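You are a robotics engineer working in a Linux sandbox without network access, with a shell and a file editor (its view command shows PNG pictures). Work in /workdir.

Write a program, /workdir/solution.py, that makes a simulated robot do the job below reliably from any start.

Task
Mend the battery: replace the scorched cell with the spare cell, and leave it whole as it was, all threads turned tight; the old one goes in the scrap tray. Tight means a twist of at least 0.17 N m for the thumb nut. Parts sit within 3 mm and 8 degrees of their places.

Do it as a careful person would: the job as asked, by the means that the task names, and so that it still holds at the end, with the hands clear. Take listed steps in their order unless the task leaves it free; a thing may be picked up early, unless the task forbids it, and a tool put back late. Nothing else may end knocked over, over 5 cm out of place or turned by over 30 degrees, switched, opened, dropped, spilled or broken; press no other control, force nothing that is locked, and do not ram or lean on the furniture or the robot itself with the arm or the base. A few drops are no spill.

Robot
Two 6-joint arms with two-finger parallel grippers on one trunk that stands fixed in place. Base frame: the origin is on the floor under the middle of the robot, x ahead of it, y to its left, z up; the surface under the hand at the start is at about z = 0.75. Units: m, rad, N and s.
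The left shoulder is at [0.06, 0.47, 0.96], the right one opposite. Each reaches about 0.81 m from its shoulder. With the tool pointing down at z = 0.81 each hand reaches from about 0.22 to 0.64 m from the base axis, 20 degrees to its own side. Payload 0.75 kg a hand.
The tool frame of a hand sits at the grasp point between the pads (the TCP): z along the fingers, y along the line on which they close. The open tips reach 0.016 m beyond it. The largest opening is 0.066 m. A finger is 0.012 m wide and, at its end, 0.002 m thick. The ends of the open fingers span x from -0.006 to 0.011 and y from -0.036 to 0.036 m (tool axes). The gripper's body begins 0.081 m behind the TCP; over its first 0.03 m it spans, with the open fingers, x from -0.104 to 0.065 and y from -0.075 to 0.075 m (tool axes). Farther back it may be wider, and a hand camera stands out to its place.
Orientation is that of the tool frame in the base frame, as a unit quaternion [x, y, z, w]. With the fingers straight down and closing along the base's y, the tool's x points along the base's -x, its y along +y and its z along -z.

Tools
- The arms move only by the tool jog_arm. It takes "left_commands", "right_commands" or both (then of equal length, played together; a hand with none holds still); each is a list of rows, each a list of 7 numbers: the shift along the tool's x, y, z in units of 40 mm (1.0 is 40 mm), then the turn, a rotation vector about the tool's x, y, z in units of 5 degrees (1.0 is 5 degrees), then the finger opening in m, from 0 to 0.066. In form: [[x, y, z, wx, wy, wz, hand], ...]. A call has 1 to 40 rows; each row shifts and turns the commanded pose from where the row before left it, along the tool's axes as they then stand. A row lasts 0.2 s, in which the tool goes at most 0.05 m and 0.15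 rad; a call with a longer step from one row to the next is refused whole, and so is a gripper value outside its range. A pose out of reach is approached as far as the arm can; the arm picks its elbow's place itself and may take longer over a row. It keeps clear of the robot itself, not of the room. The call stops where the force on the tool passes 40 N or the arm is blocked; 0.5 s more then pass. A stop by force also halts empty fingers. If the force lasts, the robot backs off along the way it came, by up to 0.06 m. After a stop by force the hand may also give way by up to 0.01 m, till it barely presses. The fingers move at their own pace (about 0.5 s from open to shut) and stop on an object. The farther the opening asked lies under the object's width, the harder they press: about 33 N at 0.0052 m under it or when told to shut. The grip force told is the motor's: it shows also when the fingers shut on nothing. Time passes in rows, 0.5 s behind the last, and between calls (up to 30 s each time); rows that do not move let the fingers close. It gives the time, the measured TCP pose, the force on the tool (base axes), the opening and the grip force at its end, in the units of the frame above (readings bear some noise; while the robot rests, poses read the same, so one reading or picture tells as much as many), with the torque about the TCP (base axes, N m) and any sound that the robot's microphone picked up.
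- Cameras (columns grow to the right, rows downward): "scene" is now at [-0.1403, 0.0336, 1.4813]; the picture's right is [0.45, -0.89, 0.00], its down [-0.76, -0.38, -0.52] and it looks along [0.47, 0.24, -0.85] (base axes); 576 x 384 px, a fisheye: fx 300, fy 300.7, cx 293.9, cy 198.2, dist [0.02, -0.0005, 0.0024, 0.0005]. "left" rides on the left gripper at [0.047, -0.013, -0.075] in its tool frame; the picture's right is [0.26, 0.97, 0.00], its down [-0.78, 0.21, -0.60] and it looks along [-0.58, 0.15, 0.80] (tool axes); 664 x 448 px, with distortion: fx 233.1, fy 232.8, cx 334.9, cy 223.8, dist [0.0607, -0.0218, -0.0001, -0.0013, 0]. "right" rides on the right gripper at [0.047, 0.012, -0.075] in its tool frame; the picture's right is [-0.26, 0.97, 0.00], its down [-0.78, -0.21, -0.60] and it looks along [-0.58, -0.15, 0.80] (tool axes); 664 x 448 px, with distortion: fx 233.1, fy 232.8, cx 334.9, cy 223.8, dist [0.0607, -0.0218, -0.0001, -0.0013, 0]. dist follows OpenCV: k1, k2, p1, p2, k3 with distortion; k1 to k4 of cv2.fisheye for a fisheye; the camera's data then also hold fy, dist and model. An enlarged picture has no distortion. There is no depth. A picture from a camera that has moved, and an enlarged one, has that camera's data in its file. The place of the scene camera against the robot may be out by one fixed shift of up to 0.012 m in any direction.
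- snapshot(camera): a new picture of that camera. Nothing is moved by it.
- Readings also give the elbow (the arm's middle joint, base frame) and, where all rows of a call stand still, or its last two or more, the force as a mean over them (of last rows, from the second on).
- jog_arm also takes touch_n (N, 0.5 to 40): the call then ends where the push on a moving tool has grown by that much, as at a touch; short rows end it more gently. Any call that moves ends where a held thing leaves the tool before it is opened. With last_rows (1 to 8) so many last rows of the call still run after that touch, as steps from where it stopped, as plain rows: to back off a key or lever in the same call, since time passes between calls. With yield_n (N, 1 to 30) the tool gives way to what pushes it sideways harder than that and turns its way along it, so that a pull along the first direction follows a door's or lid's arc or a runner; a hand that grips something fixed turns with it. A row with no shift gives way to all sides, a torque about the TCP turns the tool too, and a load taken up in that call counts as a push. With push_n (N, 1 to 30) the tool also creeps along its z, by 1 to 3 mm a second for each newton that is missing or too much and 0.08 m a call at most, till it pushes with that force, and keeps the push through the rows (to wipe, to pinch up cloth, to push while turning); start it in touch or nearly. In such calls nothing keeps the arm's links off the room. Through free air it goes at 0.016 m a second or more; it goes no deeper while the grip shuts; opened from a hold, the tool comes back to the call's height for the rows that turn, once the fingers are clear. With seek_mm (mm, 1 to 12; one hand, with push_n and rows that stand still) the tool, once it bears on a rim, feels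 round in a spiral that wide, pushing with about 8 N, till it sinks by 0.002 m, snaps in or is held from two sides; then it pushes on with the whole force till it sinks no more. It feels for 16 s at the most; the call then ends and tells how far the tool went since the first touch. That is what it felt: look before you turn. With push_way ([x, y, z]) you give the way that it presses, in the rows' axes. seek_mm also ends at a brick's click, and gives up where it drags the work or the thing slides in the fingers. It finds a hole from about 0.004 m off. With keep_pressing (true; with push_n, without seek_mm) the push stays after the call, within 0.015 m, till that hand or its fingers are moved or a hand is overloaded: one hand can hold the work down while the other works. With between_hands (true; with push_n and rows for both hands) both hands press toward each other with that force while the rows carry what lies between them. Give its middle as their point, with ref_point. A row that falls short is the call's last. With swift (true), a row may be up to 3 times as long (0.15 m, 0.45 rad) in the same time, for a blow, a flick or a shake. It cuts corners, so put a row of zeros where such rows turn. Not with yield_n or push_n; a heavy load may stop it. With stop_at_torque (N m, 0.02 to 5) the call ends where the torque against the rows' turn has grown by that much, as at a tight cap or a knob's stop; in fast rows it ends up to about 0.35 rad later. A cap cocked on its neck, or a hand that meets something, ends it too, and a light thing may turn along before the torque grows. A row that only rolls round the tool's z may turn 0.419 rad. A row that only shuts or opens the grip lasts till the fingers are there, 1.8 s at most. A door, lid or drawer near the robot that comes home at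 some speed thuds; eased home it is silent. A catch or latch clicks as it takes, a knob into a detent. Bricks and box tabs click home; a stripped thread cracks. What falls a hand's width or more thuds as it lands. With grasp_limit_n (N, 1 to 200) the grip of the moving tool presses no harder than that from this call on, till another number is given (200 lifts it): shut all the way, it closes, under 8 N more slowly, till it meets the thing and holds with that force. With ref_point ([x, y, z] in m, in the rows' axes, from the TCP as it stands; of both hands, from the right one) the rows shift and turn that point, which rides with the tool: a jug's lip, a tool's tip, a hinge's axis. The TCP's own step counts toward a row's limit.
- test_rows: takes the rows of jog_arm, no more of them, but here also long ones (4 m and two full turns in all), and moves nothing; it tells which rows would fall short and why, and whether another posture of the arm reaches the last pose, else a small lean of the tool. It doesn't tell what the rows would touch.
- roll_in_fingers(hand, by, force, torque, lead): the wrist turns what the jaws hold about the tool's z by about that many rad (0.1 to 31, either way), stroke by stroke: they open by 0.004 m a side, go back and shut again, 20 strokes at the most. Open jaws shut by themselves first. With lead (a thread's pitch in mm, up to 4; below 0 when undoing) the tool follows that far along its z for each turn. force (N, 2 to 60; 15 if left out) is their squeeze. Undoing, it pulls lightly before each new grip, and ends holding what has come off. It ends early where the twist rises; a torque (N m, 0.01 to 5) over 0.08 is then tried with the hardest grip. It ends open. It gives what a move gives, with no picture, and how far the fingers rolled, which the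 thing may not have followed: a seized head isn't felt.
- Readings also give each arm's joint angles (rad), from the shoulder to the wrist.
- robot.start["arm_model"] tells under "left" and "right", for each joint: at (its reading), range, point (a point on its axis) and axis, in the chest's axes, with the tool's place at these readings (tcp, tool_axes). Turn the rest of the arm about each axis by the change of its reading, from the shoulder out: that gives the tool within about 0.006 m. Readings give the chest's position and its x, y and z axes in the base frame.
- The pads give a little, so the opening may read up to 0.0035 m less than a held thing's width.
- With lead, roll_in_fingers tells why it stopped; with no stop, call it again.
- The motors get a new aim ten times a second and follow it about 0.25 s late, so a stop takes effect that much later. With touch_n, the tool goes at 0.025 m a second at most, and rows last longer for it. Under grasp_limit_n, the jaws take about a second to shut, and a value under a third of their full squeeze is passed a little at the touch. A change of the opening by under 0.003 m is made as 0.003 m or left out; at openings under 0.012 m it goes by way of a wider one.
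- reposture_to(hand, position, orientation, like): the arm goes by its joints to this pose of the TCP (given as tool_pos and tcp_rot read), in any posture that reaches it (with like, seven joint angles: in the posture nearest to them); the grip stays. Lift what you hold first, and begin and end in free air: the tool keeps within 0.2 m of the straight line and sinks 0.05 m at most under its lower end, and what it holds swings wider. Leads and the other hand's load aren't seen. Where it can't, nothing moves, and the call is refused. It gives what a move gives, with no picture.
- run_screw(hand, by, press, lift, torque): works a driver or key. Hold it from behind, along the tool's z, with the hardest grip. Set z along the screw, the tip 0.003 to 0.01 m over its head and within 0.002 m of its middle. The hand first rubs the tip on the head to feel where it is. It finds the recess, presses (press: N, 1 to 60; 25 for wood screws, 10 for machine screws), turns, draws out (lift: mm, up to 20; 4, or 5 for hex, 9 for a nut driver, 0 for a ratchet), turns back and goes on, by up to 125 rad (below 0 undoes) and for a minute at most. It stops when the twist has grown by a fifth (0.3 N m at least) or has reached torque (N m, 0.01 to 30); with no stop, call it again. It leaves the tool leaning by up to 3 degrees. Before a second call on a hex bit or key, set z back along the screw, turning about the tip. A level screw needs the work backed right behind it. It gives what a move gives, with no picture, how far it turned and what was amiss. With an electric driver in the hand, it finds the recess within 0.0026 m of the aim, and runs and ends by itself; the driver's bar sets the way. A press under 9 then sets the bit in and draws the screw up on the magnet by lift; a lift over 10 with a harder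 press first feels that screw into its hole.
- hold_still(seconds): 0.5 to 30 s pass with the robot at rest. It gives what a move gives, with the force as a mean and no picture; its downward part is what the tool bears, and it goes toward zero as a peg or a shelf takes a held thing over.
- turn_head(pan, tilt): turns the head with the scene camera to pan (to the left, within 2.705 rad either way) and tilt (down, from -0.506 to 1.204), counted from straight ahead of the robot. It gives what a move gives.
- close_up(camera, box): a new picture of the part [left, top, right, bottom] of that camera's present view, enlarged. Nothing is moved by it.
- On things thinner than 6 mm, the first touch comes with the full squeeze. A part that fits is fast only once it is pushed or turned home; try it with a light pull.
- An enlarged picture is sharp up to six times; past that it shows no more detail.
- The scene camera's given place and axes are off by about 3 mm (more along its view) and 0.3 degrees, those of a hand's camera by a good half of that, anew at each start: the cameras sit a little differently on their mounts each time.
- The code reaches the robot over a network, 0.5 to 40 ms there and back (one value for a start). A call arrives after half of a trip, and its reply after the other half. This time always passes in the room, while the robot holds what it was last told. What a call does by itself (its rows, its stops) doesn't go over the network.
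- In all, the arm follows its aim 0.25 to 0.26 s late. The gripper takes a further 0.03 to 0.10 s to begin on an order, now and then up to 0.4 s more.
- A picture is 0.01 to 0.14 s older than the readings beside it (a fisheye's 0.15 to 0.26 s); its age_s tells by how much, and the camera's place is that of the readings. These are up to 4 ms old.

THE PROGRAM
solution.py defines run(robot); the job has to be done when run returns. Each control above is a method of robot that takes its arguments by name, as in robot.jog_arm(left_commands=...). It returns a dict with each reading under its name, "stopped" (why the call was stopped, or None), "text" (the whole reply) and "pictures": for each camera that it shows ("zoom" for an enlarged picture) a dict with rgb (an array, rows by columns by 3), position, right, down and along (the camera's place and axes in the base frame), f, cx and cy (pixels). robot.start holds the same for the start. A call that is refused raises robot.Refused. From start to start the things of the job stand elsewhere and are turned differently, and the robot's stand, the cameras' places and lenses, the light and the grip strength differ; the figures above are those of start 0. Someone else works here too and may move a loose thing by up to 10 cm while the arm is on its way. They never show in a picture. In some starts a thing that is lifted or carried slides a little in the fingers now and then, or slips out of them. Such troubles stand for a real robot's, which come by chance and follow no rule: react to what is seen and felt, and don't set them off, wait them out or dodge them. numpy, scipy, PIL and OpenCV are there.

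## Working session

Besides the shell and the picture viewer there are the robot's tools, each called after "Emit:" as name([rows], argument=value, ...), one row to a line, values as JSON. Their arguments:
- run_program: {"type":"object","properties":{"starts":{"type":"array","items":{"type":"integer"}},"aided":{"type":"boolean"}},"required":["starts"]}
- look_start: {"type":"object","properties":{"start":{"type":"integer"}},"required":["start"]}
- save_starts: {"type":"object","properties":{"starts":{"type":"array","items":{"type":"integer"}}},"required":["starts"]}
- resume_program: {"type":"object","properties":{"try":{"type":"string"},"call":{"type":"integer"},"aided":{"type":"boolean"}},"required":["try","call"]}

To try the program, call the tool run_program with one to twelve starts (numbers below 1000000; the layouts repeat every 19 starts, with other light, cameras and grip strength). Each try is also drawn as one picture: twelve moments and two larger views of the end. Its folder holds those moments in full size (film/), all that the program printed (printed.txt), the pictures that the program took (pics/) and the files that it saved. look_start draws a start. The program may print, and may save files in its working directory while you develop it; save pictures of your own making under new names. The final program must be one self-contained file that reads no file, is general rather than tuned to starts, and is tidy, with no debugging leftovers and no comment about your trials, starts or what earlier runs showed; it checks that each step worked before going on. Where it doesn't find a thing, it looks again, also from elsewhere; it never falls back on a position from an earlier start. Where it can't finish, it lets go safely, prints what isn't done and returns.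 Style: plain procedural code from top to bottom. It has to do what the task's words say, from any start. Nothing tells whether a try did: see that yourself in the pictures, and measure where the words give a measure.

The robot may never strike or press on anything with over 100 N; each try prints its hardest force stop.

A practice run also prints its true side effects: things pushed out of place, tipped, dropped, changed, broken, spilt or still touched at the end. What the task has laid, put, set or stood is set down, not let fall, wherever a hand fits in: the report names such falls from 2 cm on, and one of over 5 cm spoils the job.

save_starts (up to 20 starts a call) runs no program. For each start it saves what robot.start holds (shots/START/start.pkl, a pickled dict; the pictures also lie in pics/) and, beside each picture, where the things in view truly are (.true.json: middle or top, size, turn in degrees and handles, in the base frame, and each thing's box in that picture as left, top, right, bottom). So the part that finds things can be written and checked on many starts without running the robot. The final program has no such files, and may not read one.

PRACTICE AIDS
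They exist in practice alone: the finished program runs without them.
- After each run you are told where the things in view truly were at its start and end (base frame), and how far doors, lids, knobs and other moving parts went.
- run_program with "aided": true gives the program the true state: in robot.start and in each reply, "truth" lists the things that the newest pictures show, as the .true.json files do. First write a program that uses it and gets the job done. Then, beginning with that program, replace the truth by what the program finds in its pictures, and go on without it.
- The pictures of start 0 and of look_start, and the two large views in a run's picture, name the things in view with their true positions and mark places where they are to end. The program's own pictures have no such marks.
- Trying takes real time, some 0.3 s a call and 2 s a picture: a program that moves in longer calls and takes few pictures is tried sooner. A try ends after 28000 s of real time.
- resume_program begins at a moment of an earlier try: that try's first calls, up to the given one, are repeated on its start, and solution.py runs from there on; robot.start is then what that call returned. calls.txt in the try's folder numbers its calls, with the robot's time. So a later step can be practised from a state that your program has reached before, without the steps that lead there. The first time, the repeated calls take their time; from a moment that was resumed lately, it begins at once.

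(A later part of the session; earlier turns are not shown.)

```bash
cd /workdir && cat src/d_arm.py src/e_room.py src/f_see.py
```

```text
# ---------------------------------------------------------------- the arms

SIDES = ("right", "left")
OTHER = {"right": "left", "left": "right"}
SHOULDER = {"left": A([0.06, 0.47, 0.96]), "right": A([0.06, -0.47, 0.96])}
UPPER_ARM, FOREARM, HAND = 0.30594, 0.3, 0.1997
LOWEST = A([-120, -40, 34, -125, 16, -169]) * DEG
HIGHEST = A([120, 76, 150, 125, 119, 169]) * DEG
OPEN = 0.066
YAWS = np.arange(-180, 180, 15) * DEG


def tool(point, yaw, tilt=0.0, pad=(0, 0, 0)):
    """The hand over a point, with pad (mm, its own axes) on it. It leans towards yaw, its camera's far side."""
    R = about_z(yaw) @ about_y(np.pi + tilt)
    return pose(point - R @ pad * MM, R)


def forward(side, q):
    upper = about_z(q[0]) @ about_y(q[1])
    fore = upper @ about_y(q[2])
    R = fore @ about_z(q[3]) @ about_y(q[4]) @ about_z(q[5])
    return pose(SHOULDER[side] + UPPER_ARM * upper[:, 2] + FOREARM * fore[:, 2] + HAND * R[:, 2], R)


def joints(side, T):
    w = T[:3, 3] - HAND * T[:3, 2] - SHOULDER[side]
    elbow = np.arccos(np.clip((w @ w - UPPER_ARM ** 2 - FOREARM ** 2) / (2 * UPPER_ARM * FOREARM), -1, 1))
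    lean = np.arctan2(np.hypot(*w[:2]), w[2]) - np.arctan2(np.sin(elbow), UPPER_ARM / FOREARM + np.cos(elbow))
    M = (about_z(heading(w)) @ about_y(lean + elbow)).T @ T[:3, :3]
    return A([heading(w), lean, elbow, heading(M[:, 2]), np.arccos(min(M[2, 2], 1)), np.arctan2(M[2, 1], -M[2, 0])])


def true_pose(side, q):
    """Where the hand truly is at these joint readings."""
    return nudge(forward(side, q + ARMS[side]["offsets"]), ARMS[side]["error"])


def joints_for(side, T):
    """The joint readings at which the hand truly is at T."""
    return joints(side, nudge(T, -ARMS[side]["error"])) - ARMS[side]["offsets"]


def in_reach(side, T):
    q = joints_for(side, T)
    return np.all((LOWEST < q) & (q < HIGHEST))


def reading(side):
    return pose(NOW[side + "_tool_pos"], Rotation.from_quat(NOW[side + "_tcp_rot"]).as_matrix())


def note(reply):
    NOW.update(reply)
    for side in SIDES:
        place(side, true_pose(side, joints(side, reading(side))))


def calibrate(side):
    """Takes the hand's pose in the model as true, and finds the joint offsets that best explain all such poses."""
    arm, q = ARMS[side], joints(side, reading(side))
    slope = A([between(reading(side), forward(side, q + 1e-6 * e)) / 1e-6 for e in np.eye(6)]).T
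    equations = np.c_[slope, np.eye(6, 3), between(reading(side), at(side))]
    arm["seen"][tuple(np.round(q / (20 * DEG)))] = equations / np.repeat([1 * MM, 0.3 * DEG], 3)[:, None]
    every = np.concatenate([*arm["seen"].values(), np.eye(9, 10) / np.repeat([2 * DEG, 8 * MM], [6, 3])[:, None]])
    arm["offsets"] = np.linalg.lstsq(every[:, :9], every[:, 9], rcond=None)[0][:6]
    arm["error"] = between(forward(side, q + arm["offsets"]), at(side))


def lag(side, q, way):
    """How far each joint stays from its command while it turns in the given way: sag and friction."""
    out = UPPER_ARM * np.sin(q[1]) + FOREARM * np.sin(q[1] + q[2])
    friction = A([0.13, 0.35 + 1.75 * out, 0.3, 0.1, 0.17, 0.1])
    return ARMS[side]["bias"] + (A([0, 3 * out - 0.85, 0, 0, 0, 0]) - way * friction) * DEG


def play(side, rows, **options):
    """Plays rows and one at rest. Tells whether they ran to their end."""
    rows = [[*map(float, row), float(ARMS[side]["gap"])] for row in rows + [np.zeros(6)]]
    for first in range(0, len(rows), 40):
        note(NOW["robot"].jog_arm(**{side + "_commands": rows[first:first + 40]}, **options))
        if NOW["stopped"]:
            ARMS[side]["aim"] = reading(side)
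            return False
    return True


def rows_to(side, q, way):
    """The rows that bring the joints to q when they turn in the given way."""
    T0, T = ARMS[side]["aim"], forward(side, q - lag(side, q, way))
    ARMS[side]["aim"] = T
    shift, spin = T[:3, 3] - T0[:3, 3], turn_of(T0[:3, :3].T @ T[:3, :3])
    count = int(max(np.linalg.norm(shift) / 0.048, np.linalg.norm(spin) / 0.147)) + 1
    return [np.r_[shift @ T0[:3, :3] @ turn(spin * k / count) / 0.04, spin / (5 * DEG)] / count for k in range(count)]


def line(side, q0, q1, pace):
    """Joint angles along the straight line from q0 to q1, the wrist rolling within its range."""
    T0, T1 = forward(side, q0), forward(side, q1)
    shift, spin = T1[:3, 3] - T0[:3, 3], np.cross(T0[:3, 2], T1[:3, 2])
    spin = unit(spin) * np.arctan2(np.linalg.norm(spin), T0[:3, 2] @ T1[:3, 2])
    count = int(max(np.linalg.norm(shift) / pace, np.hypot(np.linalg.norm(spin), q1[5] - q0[5]) / 0.125)) + 1
    return [np.r_[joints(side, pose(T0[:3, 3] + s * shift, turn(s * spin) @ T0[:3, :3]))[:5],
                  q0[5] + s * (q1[5] - q0[5])] for s in np.arange(1, count + 1) / count]


def path(side, goals, pace):
    steps = [joints(side, reading(side))]
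    for goal in goals:
        steps += line(side, steps[-1], joints_for(side, goal), pace)
    return steps


def move(side, *goals, pace=0.025, touching=False, **options):
    """Takes the hand through the goals, making up for the joints' lag, which it learns in free air."""
    steps = path(side, goals, pace)
    rows, way = [], np.zeros(6)
    for before, q in zip(steps, steps[1:]):
        way = np.clip(way + (q - before) / (0.1 * DEG), -1, 1)
        rows += rows_to(side, q, way)
    done = play(side, rows, **options)
    if done and np.linalg.norm(between(reading(side), forward(side, steps[-1]))[:3]) > 0.022:
        q = joints(side, reading(side))
        ARMS[side]["aim"] = forward(side, q - lag(side, q, 0))
        raise Mishap(f"the {side} arm fell short")
    if done and not touching:
        ARMS[side]["bias"] += np.clip(0.4 * (joints(side, reading(side)) - steps[-1]), -0.5 * DEG, 0.5 * DEG)
    return done


def settle(side, T, across=0.7, along=1.5, tries=6):
    """Moves to T till the hand is within so many mm of it, across and along the upright."""
    for _ in range(tries):
        miss = between(at(side), T)
        if np.hypot(*miss[:2]) < across * MM and abs(miss[2]) < along * MM and np.linalg.norm(miss[3:]) < 0.8 * DEG:
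            break
        move(side, T, pace=0.01)


def rest(side, down=0.0):
    """Takes the strain off the joints, so that they stay where they are or only lean down by so much."""
    play(side, rows_to(side, joints_for(side, above(at(side), -down)), 0))


def roll(side, angle, step=0.41, **options):
    """Rolls the hand, which points down, about itself: anticlockwise from above."""
    count = int(abs(angle) / step) + 1
    ARMS[side]["aim"] = ARMS[side]["aim"] @ pose(R=about_z(-angle))
    return play(side, [A([0, 0, 0, 0, 0, -angle / count / (5 * DEG)])] * count, **options)


def grip(side, gap):
    ARMS[side]["gap"] = gap
    play(side, [])
    return NOW[side + "_finger_gap"]


# ---------------------------------------------------------------- keeping clear

# Cross sections (z, x from, x to, y from, y to) in mm: a finger from its inner face, and the parts of the body.
FINGER = [(16, -3, 10, 0, 3), (-8, -10, 15, 0, 13), (-25, -16, 25, 0, 22), (-45, -20, 31, 0, 27), (-81, -20, 25, 0, 27)]
BODY = [[(-81, -35, 35, -75, 75), (-112, -35, 35, -75, 75)], [(-81, -104, 65, -28, 28), (-140, -104, 40, -28, 28)],
        [(-63, 35, 60, -25, 25), (-81, 35, 60, -25, 25)], [(-112, -40, 40, -40, 40), (-230, -40, 40, -40, 40)]]
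MARGINS = A([[-80, -25, 0], [12, 9, 4]]) * MM  # the room that the hand needs, by the place along it


def skin(sections, spacing):
    """Points on the surface through these cross sections."""
    points = []
    for first, last in zip(A(sections, float), A(sections[1:], float)):
        for z, x0, x1, y0, y1 in np.linspace(first, last, int(abs(last[0] - first[0]) / spacing) + 2):
            xs, ys = (np.linspace(a, b, int((b - a) / spacing) + 2) for a, b in ((x0, x1), (y0, y1)))
            points += [(x, y, z) for x in xs for y in ys if z == sections[0][0] or x in (x0, x1) or y in (y0, y1)]
    return A(points) * MM


FINGER_SKIN = skin(FINGER, 9)
BODY_SKIN = np.concatenate([skin(part, 18) for part in BODY])


def fingers(gap):
    one = FINGER_SKIN + [0, gap / 2, 0]
    return np.r_[one, one * [1, -1, 1]]


def outline(name):
    """Points on a thing and on what rides on it, in its own frame."""
    points = [np.zeros((0, 3))]
    for other in riders(name):
        for piece in WORLD[other].get("shape", []):
            rim = piece["points"][::2, :2]
            heights = np.linspace(*piece["z"], int(piece["half"][2] / (5 * MM)) + 2)
            points += [carry(inv(at(name)) @ at(other), np.c_[rim, np.full(len(rim), z)]) for z in heights]
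    return np.concatenate(points)


def distance(X, skip=()):
    """How near each point comes to the things that stand about or to the space under them."""
    nearest = np.full(len(X), 1.0)
    low, high = X.min(0), X.max(0)
    for name, thing in WORLD.items():
        if name in skip or family(name)[-1] in SIDES:
            continue
        for piece in thing.get("shape", []) + thing.get("solid", []):
            middle = carry(thing["T"], piece["middle"])
            if piece["half"].min() < 0.1 * MM or \
                    np.linalg.norm(middle - np.clip(middle, low, high)) > np.linalg.norm(piece["half"]) + 0.04:
                continue
            out = np.abs((X - middle) @ thing["T"][:3, :3]) - piece["half"]
            if abs(thing["T"][2, 2]) > 0.99:
                out[X[:, 2] < middle[2], 2] = 0
            flat = np.linalg.norm(np.maximum(out[:, :2] + piece["r"], 0), axis=1) - piece["r"]
            nearest = np.minimum(nearest, np.hypot(np.maximum(flat, 0), np.maximum(out[:, 2], 0)))
    return nearest


def room(X, skip=()):
    return min(distance(X, skip).min(), X[:, 2].min() - TABLE_TOP)


def crowding(side, T, gap, skip=()):
    """How hemmed in the hand is at T, the things to skip aside; infinite if it has no room or does not reach."""
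    if not in_reach(side, T) or joints_for(side, above(T, 0.04))[2] < 22 * DEG:
        return np.inf
    points = np.r_[BODY_SKIN, fingers(gap)]
    X = carry(above(T, 0.003), points)
    spare = np.minimum(distance(X, skip), X[:, 2] - TABLE_TOP) - np.interp(points[:, 2], *MARGINS)
    return 0.005 / (spare[points[:, 2] < -0.01].min() + 0.002) if spare.min() > 0 else np.inf


def strain(side, T):
    """How awkward a pose is for an arm: a leaning hand, a stretched elbow, a straight or twisted wrist."""
    q = joints_for(side, T)
    if not np.all((LOWEST < q) & (q < HIGHEST)):
        return np.inf
    return (np.arccos(min(-T[2, 2], 1)) / (30 * DEG) + max(0, 55 - q[2] / DEG) / 15 + max(0, 30 - q[4] / DEG) / 15
            + (q[3] ** 2 + q[5] ** 2) / 6)


def travel(side, goal):
    """Takes the hand up, over and down to the goal, no higher than it and its load need."""
    X = np.r_[BODY_SKIN, fingers(NOW[side + "_finger_gap"]), fingers(ARMS[side]["gap"]), outline(side)]
    for height in np.arange(0, 0.32, 0.02):
        level = min(at(side)[2, 3], goal[2, 3]) + height
        tops = [pose([*T[:2, 3], max(level, T[2, 3])], T[:3, :3]) for T in (at(side), goal)]
        tops = [drawn_in(side, T) for T in tops]
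        steps = line(side, joints_for(side, tops[0]), joints_for(side, tops[1]), 0.015)
        if all(room(carry(true_pose(side, q), X)) > 0.018 for q in steps):
            if not move(side, tops[0], tops[0], tops[1], tops[1], goal):
                raise Mishap(f"the {side} arm was stopped on its way: {NOW['stopped']}")
            return
    raise RuntimeError(f"the {side} hand has no free way")


def drawn_in(side, T):
    """T, brought towards the shoulder if the arm would be stretched out there."""
    while joints_for(side, T)[2] < 22 * DEG:
        T = pose(T[:3, 3] + 0.005 * unit((SHOULDER[side] - T[:3, 3]) * [1, 1, 0]), T[:3, :3])
    return T


def parked(side, swing=35 * DEG):
    yaw = swing if side == "right" else -swing
    return tool(SHOULDER[side] + about_z(yaw) @ [0.24, 0, 0.13], yaw)


def park(side):
    if np.linalg.norm(at(side)[:3, 3] - parked(side)[:3, 3]) > 0.03:
        travel(side, parked(side))


# ---------------------------------------------------------------- looking

# Corners of a finger's rubber face (mm, from its inner side), and the edges between them that show clearly.
FINGER_CORNERS = A([[8.63, 0.6, 16.91], [-1.3, 0.22, 15.95], [-17.34, 4.46, -30], [13.6, 11.61, -8]])
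FINGER_EDGES = [(0, 1, 0.15, 0.85, 8), (1, 2, 0.05, 0.95, 20), (0, 3, 0.1, 0.95, 20)]

# How far a pose may be off: three spreads in mm and three in degrees.
ON_A_SURFACE = [5, 5, 0.01, 0.01, 0.01, 5]
LYING = [5, 5, 1.5, 2, 2, 5]
IN_THE_PACK = [0.3, 0.3, 1, 0.3, 0.3, 0.3]
IN_HAND = [2, 0.5, 2, 1.5, 4, 1.5]
STILL_IN_HAND = [2, 0.5, 0.15, 1.5, 4, 1.5]
HAND_SPREAD = [6, 6, 6, 3, 3, 3]
SCENE_SPREAD = [0.01, 0.01, 8, 0.2, 0.2, 0.01]
FAR, NEAR, CLOSE = (32, 24, 12, 6, 3, 3), (14, 7, 3, 3), (6, 3, 3)

PLAN_STEP = 0.002
PLAN = np.stack(np.meshgrid(np.arange(0.1, 0.8, PLAN_STEP), np.arange(-0.55, 0.65, PLAN_STEP), indexing="ij"), -1)


def white_balance(rgb):
    """The gains that make the table, the largest light thing in view, look as it should."""
    light = rgb[rgb.max(-1) < 252] + 1.0
    light = light[light.min(1) >= np.percentile(light.min(1), 80)]
    return np.float32([1.03, 1, 0.97] / np.median(light / light.mean(1, keepdims=True), 0))


def beside_fingers(view, gap):
    """The part of a hand camera's picture that its fingers leave free."""
    free = np.ones(view["rgb"].shape[:2], np.uint8)
    for sign in (-1, 1):
        for pair in zip(FINGER, FINGER[1:]):
            X = (skin(pair, 9) + [0, gap / 2 - 0.5 * MM, 1.5 * MM]) * [1, sign, 1]
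            C = carry(inv(view["mount"]), X)
            u = np.clip(pixels(view, C[C[:, 2] > 0.005]), -20000, 20000)
            cv2.fillConvexPoly(free, cv2.convexHull(u.astype(np.int32)), 0)
    return free


def true_mount(view, gap):
    """Where a hand camera sits on its hand, from where it shows the fingers' edges."""
    X, along = [], []
    for sign in (1, -1):
        corners = (FINGER_CORNERS * MM + [0, gap / 2, 0]) * [1, sign, 1]
        for a, b, first, last, count in FINGER_EDGES:
            X += [corners[a] + s * (corners[b] - corners[a]) for s in np.linspace(first, last, count)]
            along += [unit(corners[b] - corners[a])] * count
    X, along = A(X), A(along)
    inside = np.c_[np.full(len(X), 0.003), np.sign(X[:, 1]) * (gap / 2 + 0.004), np.full(len(X), -0.005)]
    across = unit(np.cross(X - view["mount"][:3, 3], along))
    across *= np.sign(np.sum(across * (X - inside), 1))[:, None]
    marks = dict(X=X, local=X, along=along, across=across, owner=np.full(len(X), "fingers"),
                 before=np.full(len(X), COLOURS.index("black")), after=np.zeros(len(X), int), grain=np.ones(len(X)),
                 glossy=np.zeros(len(X), bool))
    WORLD.update(lens=dict(T=view["mount"]), fingers=dict(T=pose()))
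    loose = dict(view, node="lens", mount=pose())
    W = np.diag(np.repeat([1.5 * MM, 0.15 * DEG], 3) ** -2.0)
    for reach in (14, 8, 3, 3):
        lines = find_edges(loose, marks, reach)
        for width in np.geomspace(reach, 0.4, 6):
            miss, J = slopes(loose, lines, ["lens"])
            w = 4 * lines["found"] / (1 + (miss / width) ** 2) ** 2
            pull = J.T @ (w * miss) + W @ between(view["mount"], at("lens"))
            place("lens", nudge(at("lens"), -np.linalg.solve(J.T @ (J * w[:, None]) + W, pull)))
    del WORLD["fingers"]
    return WORLD.pop("lens")["T"]


def as_view(camera, view):
    axes = Rotation.from_matrix(A([view["right"], view["down"], view["along"]], float).T).as_matrix()
    gain = NOW.setdefault(camera + " balance", white_balance(view["rgb"]))
    view = dict(view, node=camera, rgb=view["rgb"] * gain, close=False)
    if camera == "scene":
        WORLD.setdefault("scene", dict(T=pose(view["position"])))
        return dict(view, mount=pose(R=axes))
    arm, gap = ARMS[camera], NOW[camera + "_finger_gap"]
    if arm["mount"] is None:
        arm["mount"] = true_mount(dict(view, mount=inv(reading(camera)) @ pose(view["position"], axes)), gap)
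    view["mount"] = arm["mount"]
    view["free"] = beside_fingers(view, gap)
    return view


def picture(camera):
    NOW[camera + " view"] = as_view(camera, NOW["robot"].snapshot(camera=camera)["pictures"][camera])
    return NOW[camera + " view"]


def close_up(camera, X, half):
    """An enlarged picture round the point X, of at least so many metres each way."""
    view = NOW[camera + " view"]
    height, width = view["rgb"].shape[:2]
    ways = camera_pose(view)[:3, :2].T * half
    size = np.abs(project(view, X + ways) - project(view, X - ways)).max() / 2
    size = np.clip(size, 32, height / 2 - 1) * A([1 if camera == "scene" else width / height, 1])
    middle = np.clip(project(view, X), size, [width, height] - size)
    box = [int(b) for b in (*(middle - size), *(middle + size))]
    return as_view(camera, NOW["robot"].close_up(camera=camera, box=box)["pictures"]["zoom"])


def things():
    return [name for name in WORLD if WORLD[name].get("shape")]


def shown(count, least=12):
    """Whether enough of a thing's edges were found where the model has them."""
    return count[0] >= max(least, NOW["share"] * count[1])


def spread(name):
    on = WORLD[name]["on"]
    if on:
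        return IN_HAND if on in SIDES else IN_THE_PACK
    return LYING if abs(at(name)[2, 2]) < 0.7 else ON_A_SURFACE


def look(side, free=None, zoom=(), reaches=NEAR):
    """Corrects the poses of the hand, of the loose things in view and of the free ones by the hand's camera.

    zoom gives points to enlarge. Tells for each thing how many edge points were found, and how many sought."""
    views = [dict(picture(side), close=True)]
    roots = [family(name)[-1] for name in edge_points(views[0], things())["owner"]]
    loose = {name: spread(name) for name in things() if name != "mat" and roots.count(name) > 40}
    free = {side: HAND_SPREAD, **loose, **(free or {})}
    tally = fit(views, things(), free, reaches)
    if len(zoom):
        views += [dict(close_up(side, X, 0.025), close=True) for X in zoom]
        if np.linalg.norm(np.subtract(views[-1]["position"], views[0]["position"])) > 0.5 * MM:
            note(NOW["robot"].hold_still(seconds=0.5))
            return look(side, free, zoom, reaches)
        tally = fit(views, things(), free, (6, 3, 3))
    calibrate(side)
    return tally


def from_above(view, z):
    """The picture laid on the plan of the table at the height z, and the points of that plan."""
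    X = np.dstack([PLAN, np.full(PLAN.shape[:2], z)])
    return cv2.remap(view["rgb"], np.float32(project(view, X)), None, cv2.INTER_LINEAR, borderValue=(-1, -1, -1)), X


def patches(view, colour, z, areas, but=()):
    """Middles and directions of the patches of a colour that no known thing explains, the largest first."""
    rgb, X = from_above(view, z)
    mask = (colour_maps(np.maximum(rgb, 0))[..., COLOURS.index(colour)] > 0.5) & (rgb[..., 0] >= 0)
    eye = camera_pose(view)[:3, 3]
    known = cast([name for name in things() if name not in but], eye, unit(X[mask] - eye))[1]
    mask[mask] = known != COLOURS.index(colour)
    mask = cv2.morphologyEx(np.uint8(mask), cv2.MORPH_OPEN, np.ones((2, 2)), anchor=(0, 0))
    count, labels = cv2.connectedComponents(cv2.dilate(mask, np.ones((max(3, int(areas[0] ** 0.5 / 8)),) * 2)))
    found = []
    for k in range(1, count):
        points = PLAN[(labels == k) & (mask > 0)]
        area = len(points) * PLAN_STEP ** 2 / MM ** 2
        if areas[0] < area < areas[1]:
            middle, size, angle = cv2.minAreaRect(np.float32(points))
            found.append((area, A([*middle, z]), angle * DEG + (size[0] < size[1]) * np.pi / 2))
    return [item[1:] for item in sorted(found, key=lambda item: -item[0])]


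def best_guess(views, name, guesses, reaches=FAR):
    """Tries the guessed poses of a thing on the pictures and keeps the best. Tells whether that one is shown."""
    results = [(-np.inf, at(name), (0, 0))]
    for T in guesses:
        place(name, T)
        count = np.sum(list(fit(views, riders(name), {name: spread(name)}, reaches).values()), 0)
        results.append((3 * count[0] - 2 * count[1], at(name), count))
    _, T, count = max(results, key=lambda result: result[0])
    place(name, T if shown(count) else NOWHERE)
    return shown(count)
```

```bash
cd /workdir && cat src/g_survey.py src/h_plan.py
```

```text
# ---------------------------------------------------------------- finding the things

# The colour by which each kind of thing is sought, the height at which it shows, and its area there (mm2).
SIGNS = {"mat": ("teal", MAT_TOP, (15000, 80000)), "holder": ("blue", 0.81, (2500, 30000)),
         "tray": ("red", 0.77, (5000, 20000)), "lid": ("blue", 0.765, (3000, 14000)),
         "nut": ("black", 0.765, (200, 1100)), "cell": (None, 0.762, (150, 2500))}


def surface(p):
    """The height of what a thing at p rests on."""
    for name in ("tray", "mat"):
        if name in WORLD:
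            floor = WORLD[name]["shape"][0]
            if np.all(np.abs(carry(inv(at(name)), p)[:2]) < floor["half"][:2]):
                return at(name)[2, 3] + floor["z"][1]
    return TABLE_TOP


def resting(p, direction=0.0, height=0.0, lean=0.0):
    return pose([p[0], p[1], surface([*p[:2], 0]) + height * MM], about_z(direction) @ about_y(lean))


def standing(p, lean=0.0):
    return resting(p, 0, CELL_LENGTH / 2, lean)


def lying(p, direction):
    return resting(p, direction, CELL_RADIUS, np.pi / 2)


def guesses(name, view, middle, direction):
    """The poses in which a thing might make a patch with this middle and direction."""
    kind = WORLD[name]["kind"]
    both = (direction, direction + np.pi)
    if kind == "cell":
        eye = camera_pose(view)[:3, 3]
        foot = middle + (eye - middle) * 0.022 / (eye - middle)[2]
        return [standing(foot), standing(foot, np.pi)] + [lying(middle, way) for way in both]
    if kind == "mat":
        return [pose(middle, about_z(way + np.pi / 2)) for way in both]
    if kind == "tray":
        return [pose([*middle[:2], TABLE_TOP], about_z(direction))]
    # The pack and its lid face about the way that they faced before, at first the robot.
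    before = heading(WORLD[name].get("last", pose())[:3, 0])
    return [resting(middle, max(A(both) + np.pi / 2, key=lambda way: np.cos(way - before)))]


def search(view, name):
    """Tries the patches in a picture that might be the thing. Tells whether one is."""
    colour, height, areas = SIGNS[WORLD[name]["kind"]]
    found = patches(view, colour or WORLD[name]["shape"][0]["colour"], height, areas, but=riders(name))
    if "last" in WORLD[name]:
        found.sort(key=lambda patch: np.linalg.norm(patch[0][:2] - WORLD[name]["last"][:2, 3]))
    for middle, direction in found[:6]:
        views = [view if areas[1] > 5000 else close_up(view["node"], middle, 0.07)]
        if best_guess(views, name, guesses(name, view, middle, direction)):
            return True
    return False


def overview():
    for side in SIDES:
        park(side)
    picture("scene")
    return close_up("scene", carry(at("mat"), [0, 0.11, 0]), 0.37)


def look_over(side, x, y):
    """Looks down from high over a point of the mat, if that hand gets there."""
    point = carry(at("mat"), [x, y, 0.2])
    T = min((tool(point, yaw, tilt) for yaw in YAWS for tilt in (0, -30 * DEG)), key=lambda T: strain(side, T))
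    if crowding(side, T, OPEN) == np.inf:
        return False
    park(OTHER[side])
    travel(side, T)
    return shown(look(side, reaches=FAR)["mat"])


def outlooks():
    """Pictures of the work place, each from another side."""
    yield overview()
    for side in SIDES:
        for x, y in ((-0.05, 0), (0.1, 0), (-0.05, 0.25), (0.1, 0.25)):
            if not load(side) and look_over(side, x, y):
                yield NOW[side + " view"]


def lose(name):
    if at(name)[2, 3] < 2:
        WORLD[name]["last"] = at(name)
    WORLD[name]["on"] = None
    place(name, NOWHERE)


def in_its_seat(view, name):
    """Whether a thing that has a seat in the pack is there."""
    seat = WORLD[name].get("seat")
    if seat is None:
        return False
    WORLD[name]["on"] = "holder"
    T = at("holder") @ seat
    if not best_guess([close_up(view["node"], T[:3, 3], 0.07)], name, [T], NEAR):
        lose(name)
    return bool(WORLD[name]["on"])


def find(name, first_view):
    lose(name)
    if not any(search(view, name) or in_its_seat(view, name) for view in chain([first_view], outlooks())):
        raise RuntimeError(f"the {name} was not found")


def map_free_space(view):
    """Notes for each point of the plan how far the bare mat or the bare table reaches round it."""
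    rgb, X = from_above(view, MAT_TOP)
    out = (np.abs(carry(inv(at("mat")), X))[..., :2] - MAT[0]["half"][:2]).max(-1)
    mat = (colour_maps(np.maximum(rgb, 0))[..., COLOURS.index("teal")] > 0.5) & (out < 0)
    shade = rgb / np.median(rgb[(out > 0.01) & (out < 0.04)], 0)
    table = (np.ptp(shade, axis=-1) < 0.12) & (np.abs(shade.mean(-1) - 1) < 0.25) & (out > 0) & (out < 0.2)
    NOW["free"] = PLAN_STEP * sum(cv2.distanceTransform(np.uint8(bare), cv2.DIST_L2, 5) for bare in (mat, table))


def stays(view, name):
    """Whether the scene camera shows a thing about where the model has it. If not quite, the model follows."""
    was = at(name)
    if was[2, 3] > 2:
        return False
    if WORLD[name]["kind"] in ("nut", "cell"):
        view = close_up("scene", was[:3, 3], 0.07)
    WORLD[name]["last"] = was
    there = best_guess([view], name, [was], NEAR)
    if there and np.abs(carry(at(name), outline(name)) - carry(was, outline(name))).max() < 0.005:
        place(name, was)
    return there


def survey():
    """Checks that the loose things are where they were, and searches for those that are not."""
    view = overview()
    lost = [name for name in things() if not WORLD[name]["on"] and not stays(view, name)]
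    for name in lost:
        find(name, view)
    if "holder" in lost:
        NOW["home"] = at("holder")
    map_free_space(view)


def add(name, kind, shape, on=None, T=None):
    WORLD[name] = dict(kind=kind, shape=shape, on=on, T=at(on) @ T if on else NOWHERE, failed=[])


def in_pack(y, z, lean=0.0):
    return pose(A([0, y, z]) * MM, about_y(lean))


def in_slot(k):
    """A cell in a slot, from the red post on; plus and minus point up by turns, as the labels say."""
    return in_pack(SLOTS[k], SLOT_FLOOR + CELL_LENGTH / 2, np.pi * (k % 2))


def begin(robot):
    """Takes both hands up and aside, out of the scene camera's way."""
    NOW.update(robot.start, robot=robot, share=0.55)
    WORLD["platform"] = dict(T=pose(), solid=PLATFORM)
    for side in SIDES:
        WORLD[side] = dict(T=reading(side))
        ARMS[side] = dict(aim=reading(side), gap=OPEN, mount=None, seen={},
                          offsets=np.zeros(6), error=np.zeros(6), bias=np.zeros(6))
    for side in SIDES:
        high = pose([*at(side)[:2, 3], parked(side)[2, 3]], at(side)[:3, :3])
        move(side, drawn_in(side, high), parked(side))


def find_all():
    add("mat", "mat", MAT)
    for pan in (0.0, 0.5, -0.5):
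        note(NOW["robot"].turn_head(pan=pan, tilt=0.95))
        WORLD.pop("scene", None)
        if search(picture("scene"), "mat"):
            break
    else:
        raise RuntimeError("the mat was not found")
    view = overview()
    fit([view], ["mat"], {"mat": ON_A_SURFACE, "scene": SCENE_SPREAD})
    WORLD["surroundings"] = dict(T=at("mat"), solid=SURROUNDINGS)
    add("holder", "holder", HOLDER)
    for k, name in enumerate(CELLS):
        add(name, "cell", cell_shape(), "holder", in_slot(k))
    add("board", "lid", BOARD, "holder", in_pack(0, POST_TOP))
    add("cover", "cover", COVER, "board", in_pack(0, 2))
    for name, y in NUTS.items():
        add(name, "nut", NUT, "holder", in_pack(y, COVER_TOP))
    add("tray", "tray", TRAY)
    add("spare cell", "cell", cell_shape())
    for name in ("holder", "tray", "spare cell"):
        find(name, view)
    map_free_space(view)
    NOW["home"] = at("holder")
    for side, y in (("left", 0.12), ("right", -0.03)):
        if not any(look_over(side, x, y) for x in (-0.05, -0.1, 0.0)):
            raise RuntimeError(f"the {side} hand's camera does not find the mat")


# ---------------------------------------------------------------- planning how to move a thing

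# Width of each kind of thing where it is held, and the opening with which the fingers go round it.
WIDTH = {"nut": 0.0245, "lid": 0.0254, "cell": 0.018}
OPENING = {"nut": 0.04, "lid": 0.042, "cell": 0.033}
PAD = (2.5, 0, 12)
NUT_TILTS = np.array([0, -15, -20, -25, -30, -35]) * DEG


def nut_hand(T, yaw, tilt):
    return tool(carry(T, [0, 0, 9.5 * MM]), yaw, tilt, PAD if tilt else (0, 0, 11))


def turning_room(name, T):
    """The side, the lean of its hand and the range of yaws with which a nut at T is best turned."""
    options = []
    for side in SIDES:
        yaws = heading(T[:3, 3] - SHOULDER[side]) + np.arange(-162, 163, 6) * DEG
        for tilt in NUT_TILTS:
            free = [crowding(side, nut_hand(T, yaw, tilt), OPENING["nut"], [name]) < np.inf for yaw in yaws]
            steps = np.diff(np.r_[0, free, 0])
            for first, end in zip(np.flatnonzero(steps > 0), np.flatnonzero(steps < 0)):
                options.append((yaws[end - 1] - yaws[first] + 2 * tilt, side, tilt, yaws[first], yaws[end - 1]))
    if not options or max(options)[0] < -20 * DEG:
        raise RuntimeError(f"no hand has room to turn the {name}")
    return max(options)[1:]


def hands(name, T, in_the_pack):
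    """The poses of a hand that holds a thing at T, each with a label for how the thing then sits in it."""
    kind, axis = WORLD[name]["kind"], T[:3, 2]
    if kind == "nut":
        return [(tilt, nut_hand(T, yaw, tilt)) for tilt in NUT_TILTS for yaw in YAWS]
    if kind == "lid":
        return [((yaw, tilt), T @ tool(A([0, 0, 17.5 * MM]), yaw * DEG, tilt * DEG, PAD))
                for yaw in (0, 180) for tilt in (-30, -20, -10, 0, 10, 20)]
    found = []
    for tilt in (np.arange(-30, 31, 10) if in_the_pack else np.arange(-80, 51, 10)) * DEG:
        for yaw in YAWS if abs(axis[2]) > 0.7 else heading(axis) + A([0, np.pi]):
            x, _, z = axis @ tool(T[:3, 3], yaw, tilt)[:3, :3]
            point = T[:3, 3] - np.clip(8 * z, -1, 1) * 0.016 * axis
            found.append((round(np.arctan2(x, z) / (10 * DEG)) % 36, tool(point, yaw, tilt, PAD)))
    return found


def ways(name, T, in_the_pack, wanted=None):
    """For each side and hold of a thing at T, the easiest pose of the hand that has room, and its cost."""
    if in_the_pack and WORLD[name]["kind"] == "nut":
        side, tilt, _, high = turning_room(name, T)
        return {(side, tilt): (0, nut_hand(T, high, tilt))} if wanted is None or (side, tilt) in wanted else {}
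    options = [(strain(side, H), (side, hold), H) for hold, H in hands(name, T, in_the_pack) for side in SIDES
               if wanted is None or (side, hold) in wanted]
    found = {}
    for cost, way, H in sorted(options, key=lambda option: option[0]):
        best = found.get(way, [np.inf])[0]
        if cost + 0.4 < best:
            cost += crowding(way[0], H, OPENING[WORLD[name]["kind"]], riders(name))
            if cost < best:
                found[way] = (cost, H)
    return found


def spots(name, rest, count):
    """Free places for a thing that rests as rest(point) says: the roomiest in each 3 cm square, and their costs."""
    X, size, block = outline(name), 60, 15
    R = rest(np.zeros(2))[:3, :3]
    foot = WORLD[name]["shape"][0]["points"] @ R.T
    kernel = np.zeros((2 * size + 1,) * 2, np.uint8)
    cv2.fillConvexPoly(kernel, cv2.convexHull(np.int32(np.round(foot[:, 1::-1] / PLAN_STEP) + size)), 1)
    clear = cv2.erode(NOW["free"], kernel)
    found = []
    for i in range(0, clear.shape[0], block):
        for j in range(0, clear.shape[1], block):
            part = clear[i:i + block, j:j + block]
            T = rest(PLAN[i:i + block, j:j + block].reshape(-1, 2)[part.argmax()])
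            if part.max() > 0.006:
                gap = min(part.max(), room(carry(above(T, 0.03), X), riders(name)),
                          distance(carry(T, X), riders(name) + ["mat"]).min())
                far = np.linalg.norm(T[:2, 3] - at(name)[:2, 3])
                if gap > 0.005:
                    found.append(("mat", T, 0.015 / gap + 4 * far + (surface(T[:3, 3]) < MAT_TOP - MM)))
    return sorted(found, key=lambda spot: spot[2])[:count]


def aside(name, laid_too=False):
    """Places to put a thing down for a while. A cell stands there, on either end, or may also be laid."""
    if WORLD[name]["kind"] != "cell":
        return spots(name, lambda p: resting(p, heading(at(name)[:3, 0])), 80)
    found = spots(name, standing, 60) + spots(name, lambda p: standing(p, np.pi), 60)
    for direction in YAWS[::3] if laid_too else []:
        found += spots(name, lambda p: lying(p, direction), 20)
    return found


def cheapest(name, stops, wanted=None):
    """For each way to hold a thing, the easiest of the stops: the cost, the hand's pose there and the stop."""
    best = {}
    for base, T, extra in stops:
        for way, (cost, H) in ways(name, T, base == "holder", wanted).items():
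            if cost + extra < best.get(way, [np.inf])[0]:
                best[way] = (cost + extra, H, base, T)
    return best


def plan(name, goals):
    """The next leg on the easiest route to one of the goals (each what it rests on, a pose and a cost).

    Gives the side and hold, the hand's pose on the thing, what that is to rest on, its pose seen from there,
    and whether that is a goal."""
    on = WORLD[name]["on"]
    here = {WORLD[name]["way"]: (0, at(on))} if on in SIDES else ways(name, at(name), on == "holder")
    stops = goals
    for relays in range(3):
        legs = cheapest(name, stops, here)
        if legs:
            break
        onward = cheapest(name, stops)
        stops = [(base, T, extra + min(costs)) for base, T, extra in aside(name, relays > 0)
                 if (costs := [cost + onward[way][0] for way, (cost, _) in ways(name, T, False, onward).items()])]
    else:
        raise RuntimeError(f"no hand has a way to move the {name}")
    way = min(legs, key=lambda way: here[way][0] + legs[way][0] + WORLD[name]["failed"].count(way))
    _, H, base, T = legs[way]
    hold = inv(at(name)) @ here[way][1]
    if WORLD[name]["kind"] != "lid":
        T = T @ pose(R=about_z(heading((inv(T) @ H @ inv(hold))[:3, 0])))
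    return way, hold, base, inv(at(base)) @ T, not relays
```

```bash
cd /workdir && cat src/i_handle.py src/j_nuts.py src/k_job.py
```

```text
# ---------------------------------------------------------------- taking and setting down

# For each kind of thing and its seat in the pack: how deep it goes in, how closely it is aimed,
# and how far beside and above the seat it may seem to be once it is down.
FITS = {"nut": A([1, 0.8, 1.3, 2]) * MM, "lid": A([STUD_TOP - POST_TOP, 1, 6, 3]) * MM,
        "cell": A([SLOT_TOP - SLOT_FLOOR, 0.6, 6, 6]) * MM}


def check(side, name, reaches=NEAR, zoom=(), free=None):
    """Measures a thing and the hand anew by the hand's camera, and makes sure that the thing is there."""
    tally = look(side, {name: free or spread(name)}, zoom, reaches)
    if not shown(np.sum([tally[other] for other in riders(name)], 0)):
        raise Mishap(f"the {name} is not where it was thought to be")
    return tally


def check_all(side, name, reaches):
    """Checks a thing, and that none of the loose things in view has been moved."""
    tally = check(side, name, reaches)
    for other in things():
        found, sought = np.sum([tally[rider] for rider in riders(other)], 0)
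        if not WORLD[other]["on"] and sought > 40 and found < 0.3 * sought:
            raise Mishap(f"the {other} has been moved")


def feet(name):
    """The points of a thing that have to meet their places."""
    if WORLD[name]["kind"] == "lid":
        return carry(at(name), A([[0, y, 8] for y in POSTS]) * MM)
    lower = -round(at(name)[2, 2]) * 26 if WORLD[name]["kind"] == "cell" else 0
    return carry(at(name), [[0, 0, lower * MM]])


def reach(side, name, hold):
    """Brings the open fingers round a thing; hold is the hand's pose on it."""
    park(OTHER[side])
    ARMS[side]["gap"] = OPEN
    travel(side, above(at(name) @ hold, 0.04))
    check_all(side, name, FAR)
    ARMS[side]["gap"] = OPENING[WORLD[name]["kind"]]
    for _ in range(3):
        move(side, above(at(name) @ hold, 0.035))
        check(side, name)
        if np.linalg.norm(between(at(side), at(name) @ hold)[:2]) < 0.003:
            break
    move(side, above(at(name) @ hold, 0.03), at(name) @ hold, pace=0.008)
    check(side, name, CLOSE, [at(name)[:3, 3]])
    settle(side, at(name) @ hold)
    rest(side)


def holding(side, name):
    return ARMS[side]["gap"] == 0 and -0.004 < NOW[side + "_finger_gap"] - WIDTH[WORLD[name]["kind"]] < 0.002


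def grasp(side, name):
    grip(side, 0)
    if not holding(side, name):
        raise Mishap(f"the {side} hand did not get hold of the {name}")


def check_held(side, name, reaches=NEAR, zoom=()):
    if not holding(side, name):
        raise Mishap(f"the {name} slipped out")
    check(side, name, reaches, zoom, STILL_IN_HAND if reaches == CLOSE else IN_HAND)


def lift(way, name):
    if WORLD[name]["on"] == "holder":
        WORLD[name]["seat"] = inv(at("holder")) @ at(name)
    WORLD[name].update(on=way[0], way=way)
    middle = (inv(at(way[0])) @ at(name))[1, 3]
    place(name, nudge(at(name), np.r_[-middle * at(way[0])[:3, 1], 0, 0, 0]))
    move(way[0], above(at(way[0]), 0.04), pace=0.008, touching=True)
    check_held(way[0], name, zoom=feet(name))


def set_down(side, name, base, seat):
    """Lowers a held thing till it rests; seat is its pose there, seen from the base."""
    def hand(height):
        return above(at(base) @ seat, height) @ inv(at(name)) @ at(side)

    def beside():
        return np.linalg.norm((carry(at(base) @ seat @ inv(at(name)), feet(name)) - feet(name))[:, :2], axis=1).max()

    def height():
        return (at(name) - at(base) @ seat)[2, 3]

    kind = WORLD[name]["kind"]
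    depth, aim, slack, low = FITS[kind] if base == "holder" else (0, 3 * MM, 6 * MM, 3 * MM)
    WORLD[name]["seat"] = seat if depth else None
    travel(side, hand(depth + 0.02))
    check_held(side, name)
    check_all(side, name, NEAR)
    for _ in range(12):
        for _ in range(3):
            for _ in range(5):
                move(side, hand(depth + 0.004), pace=0.01)
                if beside() < aim and height() > depth + 0.0015:
                    break
            check_held(side, name, CLOSE, feet(name))
            if beside() < 1.3 * aim:
                break
        for level in [*np.arange(depth - 0.005, 0.003, -0.01), -0.002]:
            move(side, hand(level), pace=0.004, touching=True)
            if height() > level + 0.004:
                break
        rest(side, 0.002)
        check_held(side, name, CLOSE, feet(name))
        if height() < low and beside() < slack:
            return
        if kind == "cell" and abs(height() - depth) < 0.005:
            # It stands on the slot's rim, which tells its distance from the camera better than a picture does.
            ray = feet(name)[0] - camera_pose(NOW[side + " view"])[:3, 3]
            place(name, nudge(at(name), np.r_[ray * (depth - height()) / ray[2], 0, 0, 0]))
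        move(side, above(at(side), depth + 0.007 - height()), pace=0.008, touching=True)
    raise Mishap(f"the {name} does not go down into its place")


def release(side, name):
    """Lets go of a thing and makes sure that it stays."""
    seat = inv(at("holder")) @ at(name)
    grip(side, OPENING[WORLD[name]["kind"]])
    move(side, above(at(side), 0.04), pace=0.01)
    check(side, name, FAR if spread(name) == LYING else NEAR, [at(name)[:3, 3]])
    if WORLD[name]["on"]:
        risen = (at(name) - at("holder") @ seat)[2, 3]
        place(name, at("holder") @ seat)
        if risen > 2.5 * MM:
            raise Mishap(f"the {name} is not down in its place")


def bring(name, goals):
    """Takes a thing to one of its goals, from hand to hand by way of the mat where it must.

    It rests there in the end, and the hand that still holds it is given."""
    for _ in range(5):
        way, hold, base, seat, last = plan(name, goals())
        side = way[0]
        WORLD[name]["failed"].append(way)
        if WORLD[name]["on"] != side:
            reach(side, name, hold)
            grasp(side, name)
            lift(way, name)
        set_down(side, name, base, seat)
        WORLD[name]["failed"].pop()
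        WORLD[name]["on"] = base if base == "holder" else None
        place(name, at(base) @ seat)
        if last:
            return side
        release(side, name)
    raise Mishap(f"the {name} did not get to its place")


# ---------------------------------------------------------------- turning the nuts

THREAD, PITCH = 5.1 * MM, 1 * MM
TIGHT = 0.32  # N m as the wrist reads it: the 0.17 asked for, the wrist's own friction, and a margin
ON_THE_STUD = [3, 3, 3, 2, 2, 0.01]


def sweep(side, name, tilt, first, last, step=0.41, **options):
    """Takes the hand round the nut from one yaw to another. Tells whether it got there."""
    if not tilt:
        return roll(side, last - first, step, **options)
    yaws = np.linspace(first, last, int(abs(last - first) / min(step, 0.12)) + 2)[1:]
    holds = ARMS[side]["gap"] == 0
    # Going round in a cone tends to walk the pack away, so the hand leans back to where the nut belongs.
    back = (NOW["home"] @ inv(at("holder")) @ at(name) - at(name))[:2, 3]
    T = nudge(at(name), np.r_[holds * np.clip(0.15 * back, -1.5 * MM, 1.5 * MM), 0, 0, 0, 0])
    return move(side, *[nut_hand(T, yaw, tilt) for yaw in yaws], touching=holds, **options)


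def on_its_stud(name, height):
    return at("holder") @ in_pack(NUTS[name], COVER_TOP + height / MM)


def off_its_seat(name):
    """How far a nut is beside its stud's axis, and how high over the cover."""
    x, y, z = carry(inv(on_its_stud(name, 0)), at(name)[:3, 3])
    return np.hypot(x, y), z


def take_anew(side, name, tilt, first, last):
    """Lets go of the nut, goes back round it and grips it again."""
    grip(side, OPENING["nut"])
    sweep(side, name, tilt, first, last)
    check(side, name, CLOSE, [at(name)[:3, 3]])
    place(name, on_its_stud(name, off_its_seat(name)[1]))
    T = nut_hand(at(name), last, tilt)
    if tilt or np.abs(between(at(side), T)[:3]).max() > 1.5 * MM:
        settle(side, T, across=1)
        rest(side)
    grasp(side, name)


def comes_off(side, name):
    """Draws lightly at the held nut. Tells whether it leaves the stud."""
    start, was = at(side), at(name)
    move(side, above(start, 0.006), pace=0.004, touching=True)
    place(name, at(side) @ inv(start) @ was)
    check(side, name, NEAR, [at(name)[:3, 3]], ON_THE_STUD)
    if off_its_seat(name)[1] > THREAD + 2.5 * MM:
        return True
    move(side, start, touching=True)
    place(name, was)
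    return False


def unscrew(name):
    """Turns a nut off its thread and lifts it."""
    side, tilt, low, high = turning_room(name, at(name))
    rise = (high - low) / (2 * np.pi) * PITCH
    reach(side, name, inv(at(name)) @ nut_hand(at(name), low, tilt))
    grasp(side, name)
    for risen in np.arange(off_its_seat(name)[1] + rise, 2 * THREAD, rise):
        sweep(side, name, tilt, low, high)
        place(name, on_its_stud(name, min(off_its_seat(name)[1] + rise, THREAD)))
        if tilt or risen > THREAD - PITCH:
            check(side, name, NEAR, [at(name)[:3, 3]], ON_THE_STUD)
            if (risen > THREAD + 0.4 * PITCH or off_its_seat(name)[0] > 1.5 * MM) and comes_off(side, name):
                return lift((side, tilt), name)
            place(name, on_its_stud(name, min(off_its_seat(name)[1], THREAD)))
        take_anew(side, name, tilt, high, low)
    raise Mishap(f"the {name} does not come off")


def twist(side, tilt):
    """The torque with which the hand tightens."""
    return -(NOW[side + "_wrist_torque"] @ reading(side)[:3, 2]) / np.cos(tilt)


def yaw_of(side, near):
    """The hand's yaw, within half a turn of near."""
    return near + heading(about_z(-near) @ np.cross(at(side)[:3, 1], UP))


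def tighten(side, name):
    """Turns a nut that the hand holds on its stud down and tight."""
    _, tilt, low, high = turning_room(name, at(name))
    yaw = yaw_of(side, (low + high) / 2)
    for _ in range(int(2 * THREAD / PITCH * 2 * np.pi / (high - low))):
        height, fall = off_its_seat(name)[1], (yaw - low) / (2 * np.pi) * PITCH
        step = 0.41 if height - fall > 1.2 * PITCH else 0.14
        free = sweep(side, name, tilt, yaw, low, step, stop_at_torque=0.13)
        yaw = low if free else yaw_of(side, (low + high) / 2)
        place(name, on_its_stud(name, max(height - fall, 0)))
        while not free and yaw > low and twist(side, tilt) < TIGHT:
            sweep(side, name, tilt, yaw, yaw - 5 * DEG)
            yaw -= 5 * DEG
        if twist(side, tilt) > TIGHT:
            break
        if height > THREAD - 0.5 * PITCH:
            check(side, name, NEAR, [at(name)[:3, 3]], ON_THE_STUD)
            if off_its_seat(name)[0] > 1.5 * MM:
                lift((side, tilt), name)
                raise Mishap(f"the {name} did not take the thread")
            place(name, on_its_stud(name, off_its_seat(name)[1]))
        take_anew(side, name, tilt, yaw, high)
        yaw = high
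    tight = twist(side, tilt) > TIGHT
    place(name, on_its_stud(name, 0))
    release(side, name)
    if not tight:
        raise Mishap(f"the {name} did not get tight")


# ---------------------------------------------------------------- the job

def put_aside(name):
    if WORLD[name]["on"]:
        release(bring(name, lambda: aside(name)), name)


def keep_room_for_the_lid():
    seat = plan("board", aside("board"))[3]
    WORLD["room for the lid"] = dict(T=at("mat") @ seat, solid=[prism("any", 25, 105, 0, 10)])


def take_off(nut):
    if WORLD[nut]["on"] == "holder":
        unscrew(nut)
    put_aside(nut)


def take_off_the_lid():
    WORLD.pop("room for the lid", None)
    put_aside("board")


def greenness(view, name):
    """How green the side of a cell in the pack is that faces the camera."""
    middle = at(name)[:3, 3]
    facing = heading(camera_pose(view)[:3, 3] - middle)
    X = [middle + about_z(facing + a) @ [CELL_RADIUS * MM, 0, z * MM] for a in (-0.5, 0, 0.5) for z in range(4, 22, 2)]
    rgb = cv2.remap(view["rgb"], np.float32([project(view, A(X))]), None, cv2.INTER_LINEAR)[0]
    return np.median((rgb[:, 1] - rgb[:, 0]) / (rgb.sum(1) + 30))


def find_scorched():
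    """Names the cell that is not green like the others."""
    for view in outlooks():
        view = close_up(view["node"], at("holder")[:3, 3] + 0.05 * UP, 0.11)
        (least, name), (next_least, _) = sorted((greenness(view, name), name) for name in CELLS)[:2]
        if next_least > 0.08 and least < 0.3 * next_least:
            WORLD["scorched cell"] = dict(WORLD.pop(name), shape=cell_shape(scorched=True))
            NOW["slot"] = CELLS.index(name)
            return
    raise RuntimeError("no cell looks scorched")


def in_the_tray():
    return [("tray", lying(carry(at("tray"), [x, 0, 0]), heading(at("tray")[:3, 0]) + way * DEG), 10 * abs(x))
            for x in (-0.015, 0, 0.015) for way in (-25, 0, 25, 155, 180, 205)]


def scrap_the_old_cell():
    name = "scorched cell"
    if WORLD[name]["on"] or surface(at(name)[:3, 3]) != surface(at("tray")[:3, 3]) or abs(at(name)[2, 2]) > 0.5:
        release(bring(name, in_the_tray), name)
    del WORLD[name]


def put_in_the_spare():
    name = "spare cell"
    release(bring(name, lambda: [("holder", at("holder") @ in_slot(NOW["slot"]), 0)]), name)


def put_on_the_lid():
    release(bring("board", lambda: [("holder", at("holder") @ in_pack(0, POST_TOP), 0)]), "board")


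def put_on(nut):
    if WORLD[nut]["on"] == "holder":
        side, tilt, _, high = turning_room(nut, at(nut))
        reach(side, nut, inv(at(nut)) @ nut_hand(at(nut), high, tilt))
        grasp(side, nut)
    else:
        side = bring(nut, lambda: [("holder", on_its_stud(nut, THREAD), 0)])
    tighten(side, nut)


def take_hands_clear():
    for side in SIDES:
        for name in load(side):
            put_aside(name)
        park(side)


STEPS = [("find a place for the lid", keep_room_for_the_lid, [])]
STEPS += [(f"take off the {nut}", take_off, [nut]) for nut in NUTS]
STEPS += [("take off the lid", take_off_the_lid, []), ("find the scorched cell", find_scorched, []),
          ("lay the scorched cell in the tray", scrap_the_old_cell, []), ("put in the spare cell", put_in_the_spare, []),
          ("put the lid on", put_on_the_lid, [])]
STEPS += [(f"put on and tighten the {nut}", put_on, [nut]) for nut in reversed(NUTS)]


def recover():
    """Opens the hands that carry nothing, and looks where the things are now."""
    for side in SIDES:
        for name in load(side):
            if not holding(side, name):
                lose(name)
        if ARMS[side]["gap"] == 0 and not load(side):
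            grip(side, min(NOW[side + "_finger_gap"] + 0.015, OPEN))
    survey()


def persist(step, arguments):
    """Does a step, and after a mishap takes it up again from where the things are then."""
    for attempt in range(6):
        NOW["share"] = 0.55 - 0.03 * attempt
        try:
            if attempt:
                recover()
            return step(*arguments)
        except Mishap as mishap:
            print(f"Trouble: {mishap}.")
    raise RuntimeError("it went wrong too often")


def run(robot):
    to_do = list(STEPS)
    begin(robot)
    try:
        find_all()
        while to_do:
            persist(*to_do[0][1:])
            to_do.pop(0)
    except (RuntimeError, Mishap, robot.Refused) as reason:
        print(f"Gave up, as {reason}. Not done: {'; '.join(step[0] for step in to_do)}.")
    try:
        persist(take_hands_clear, [])
    except (RuntimeError, robot.Refused) as reason:
        print(f"The hands are not clear, as {reason}.")
```

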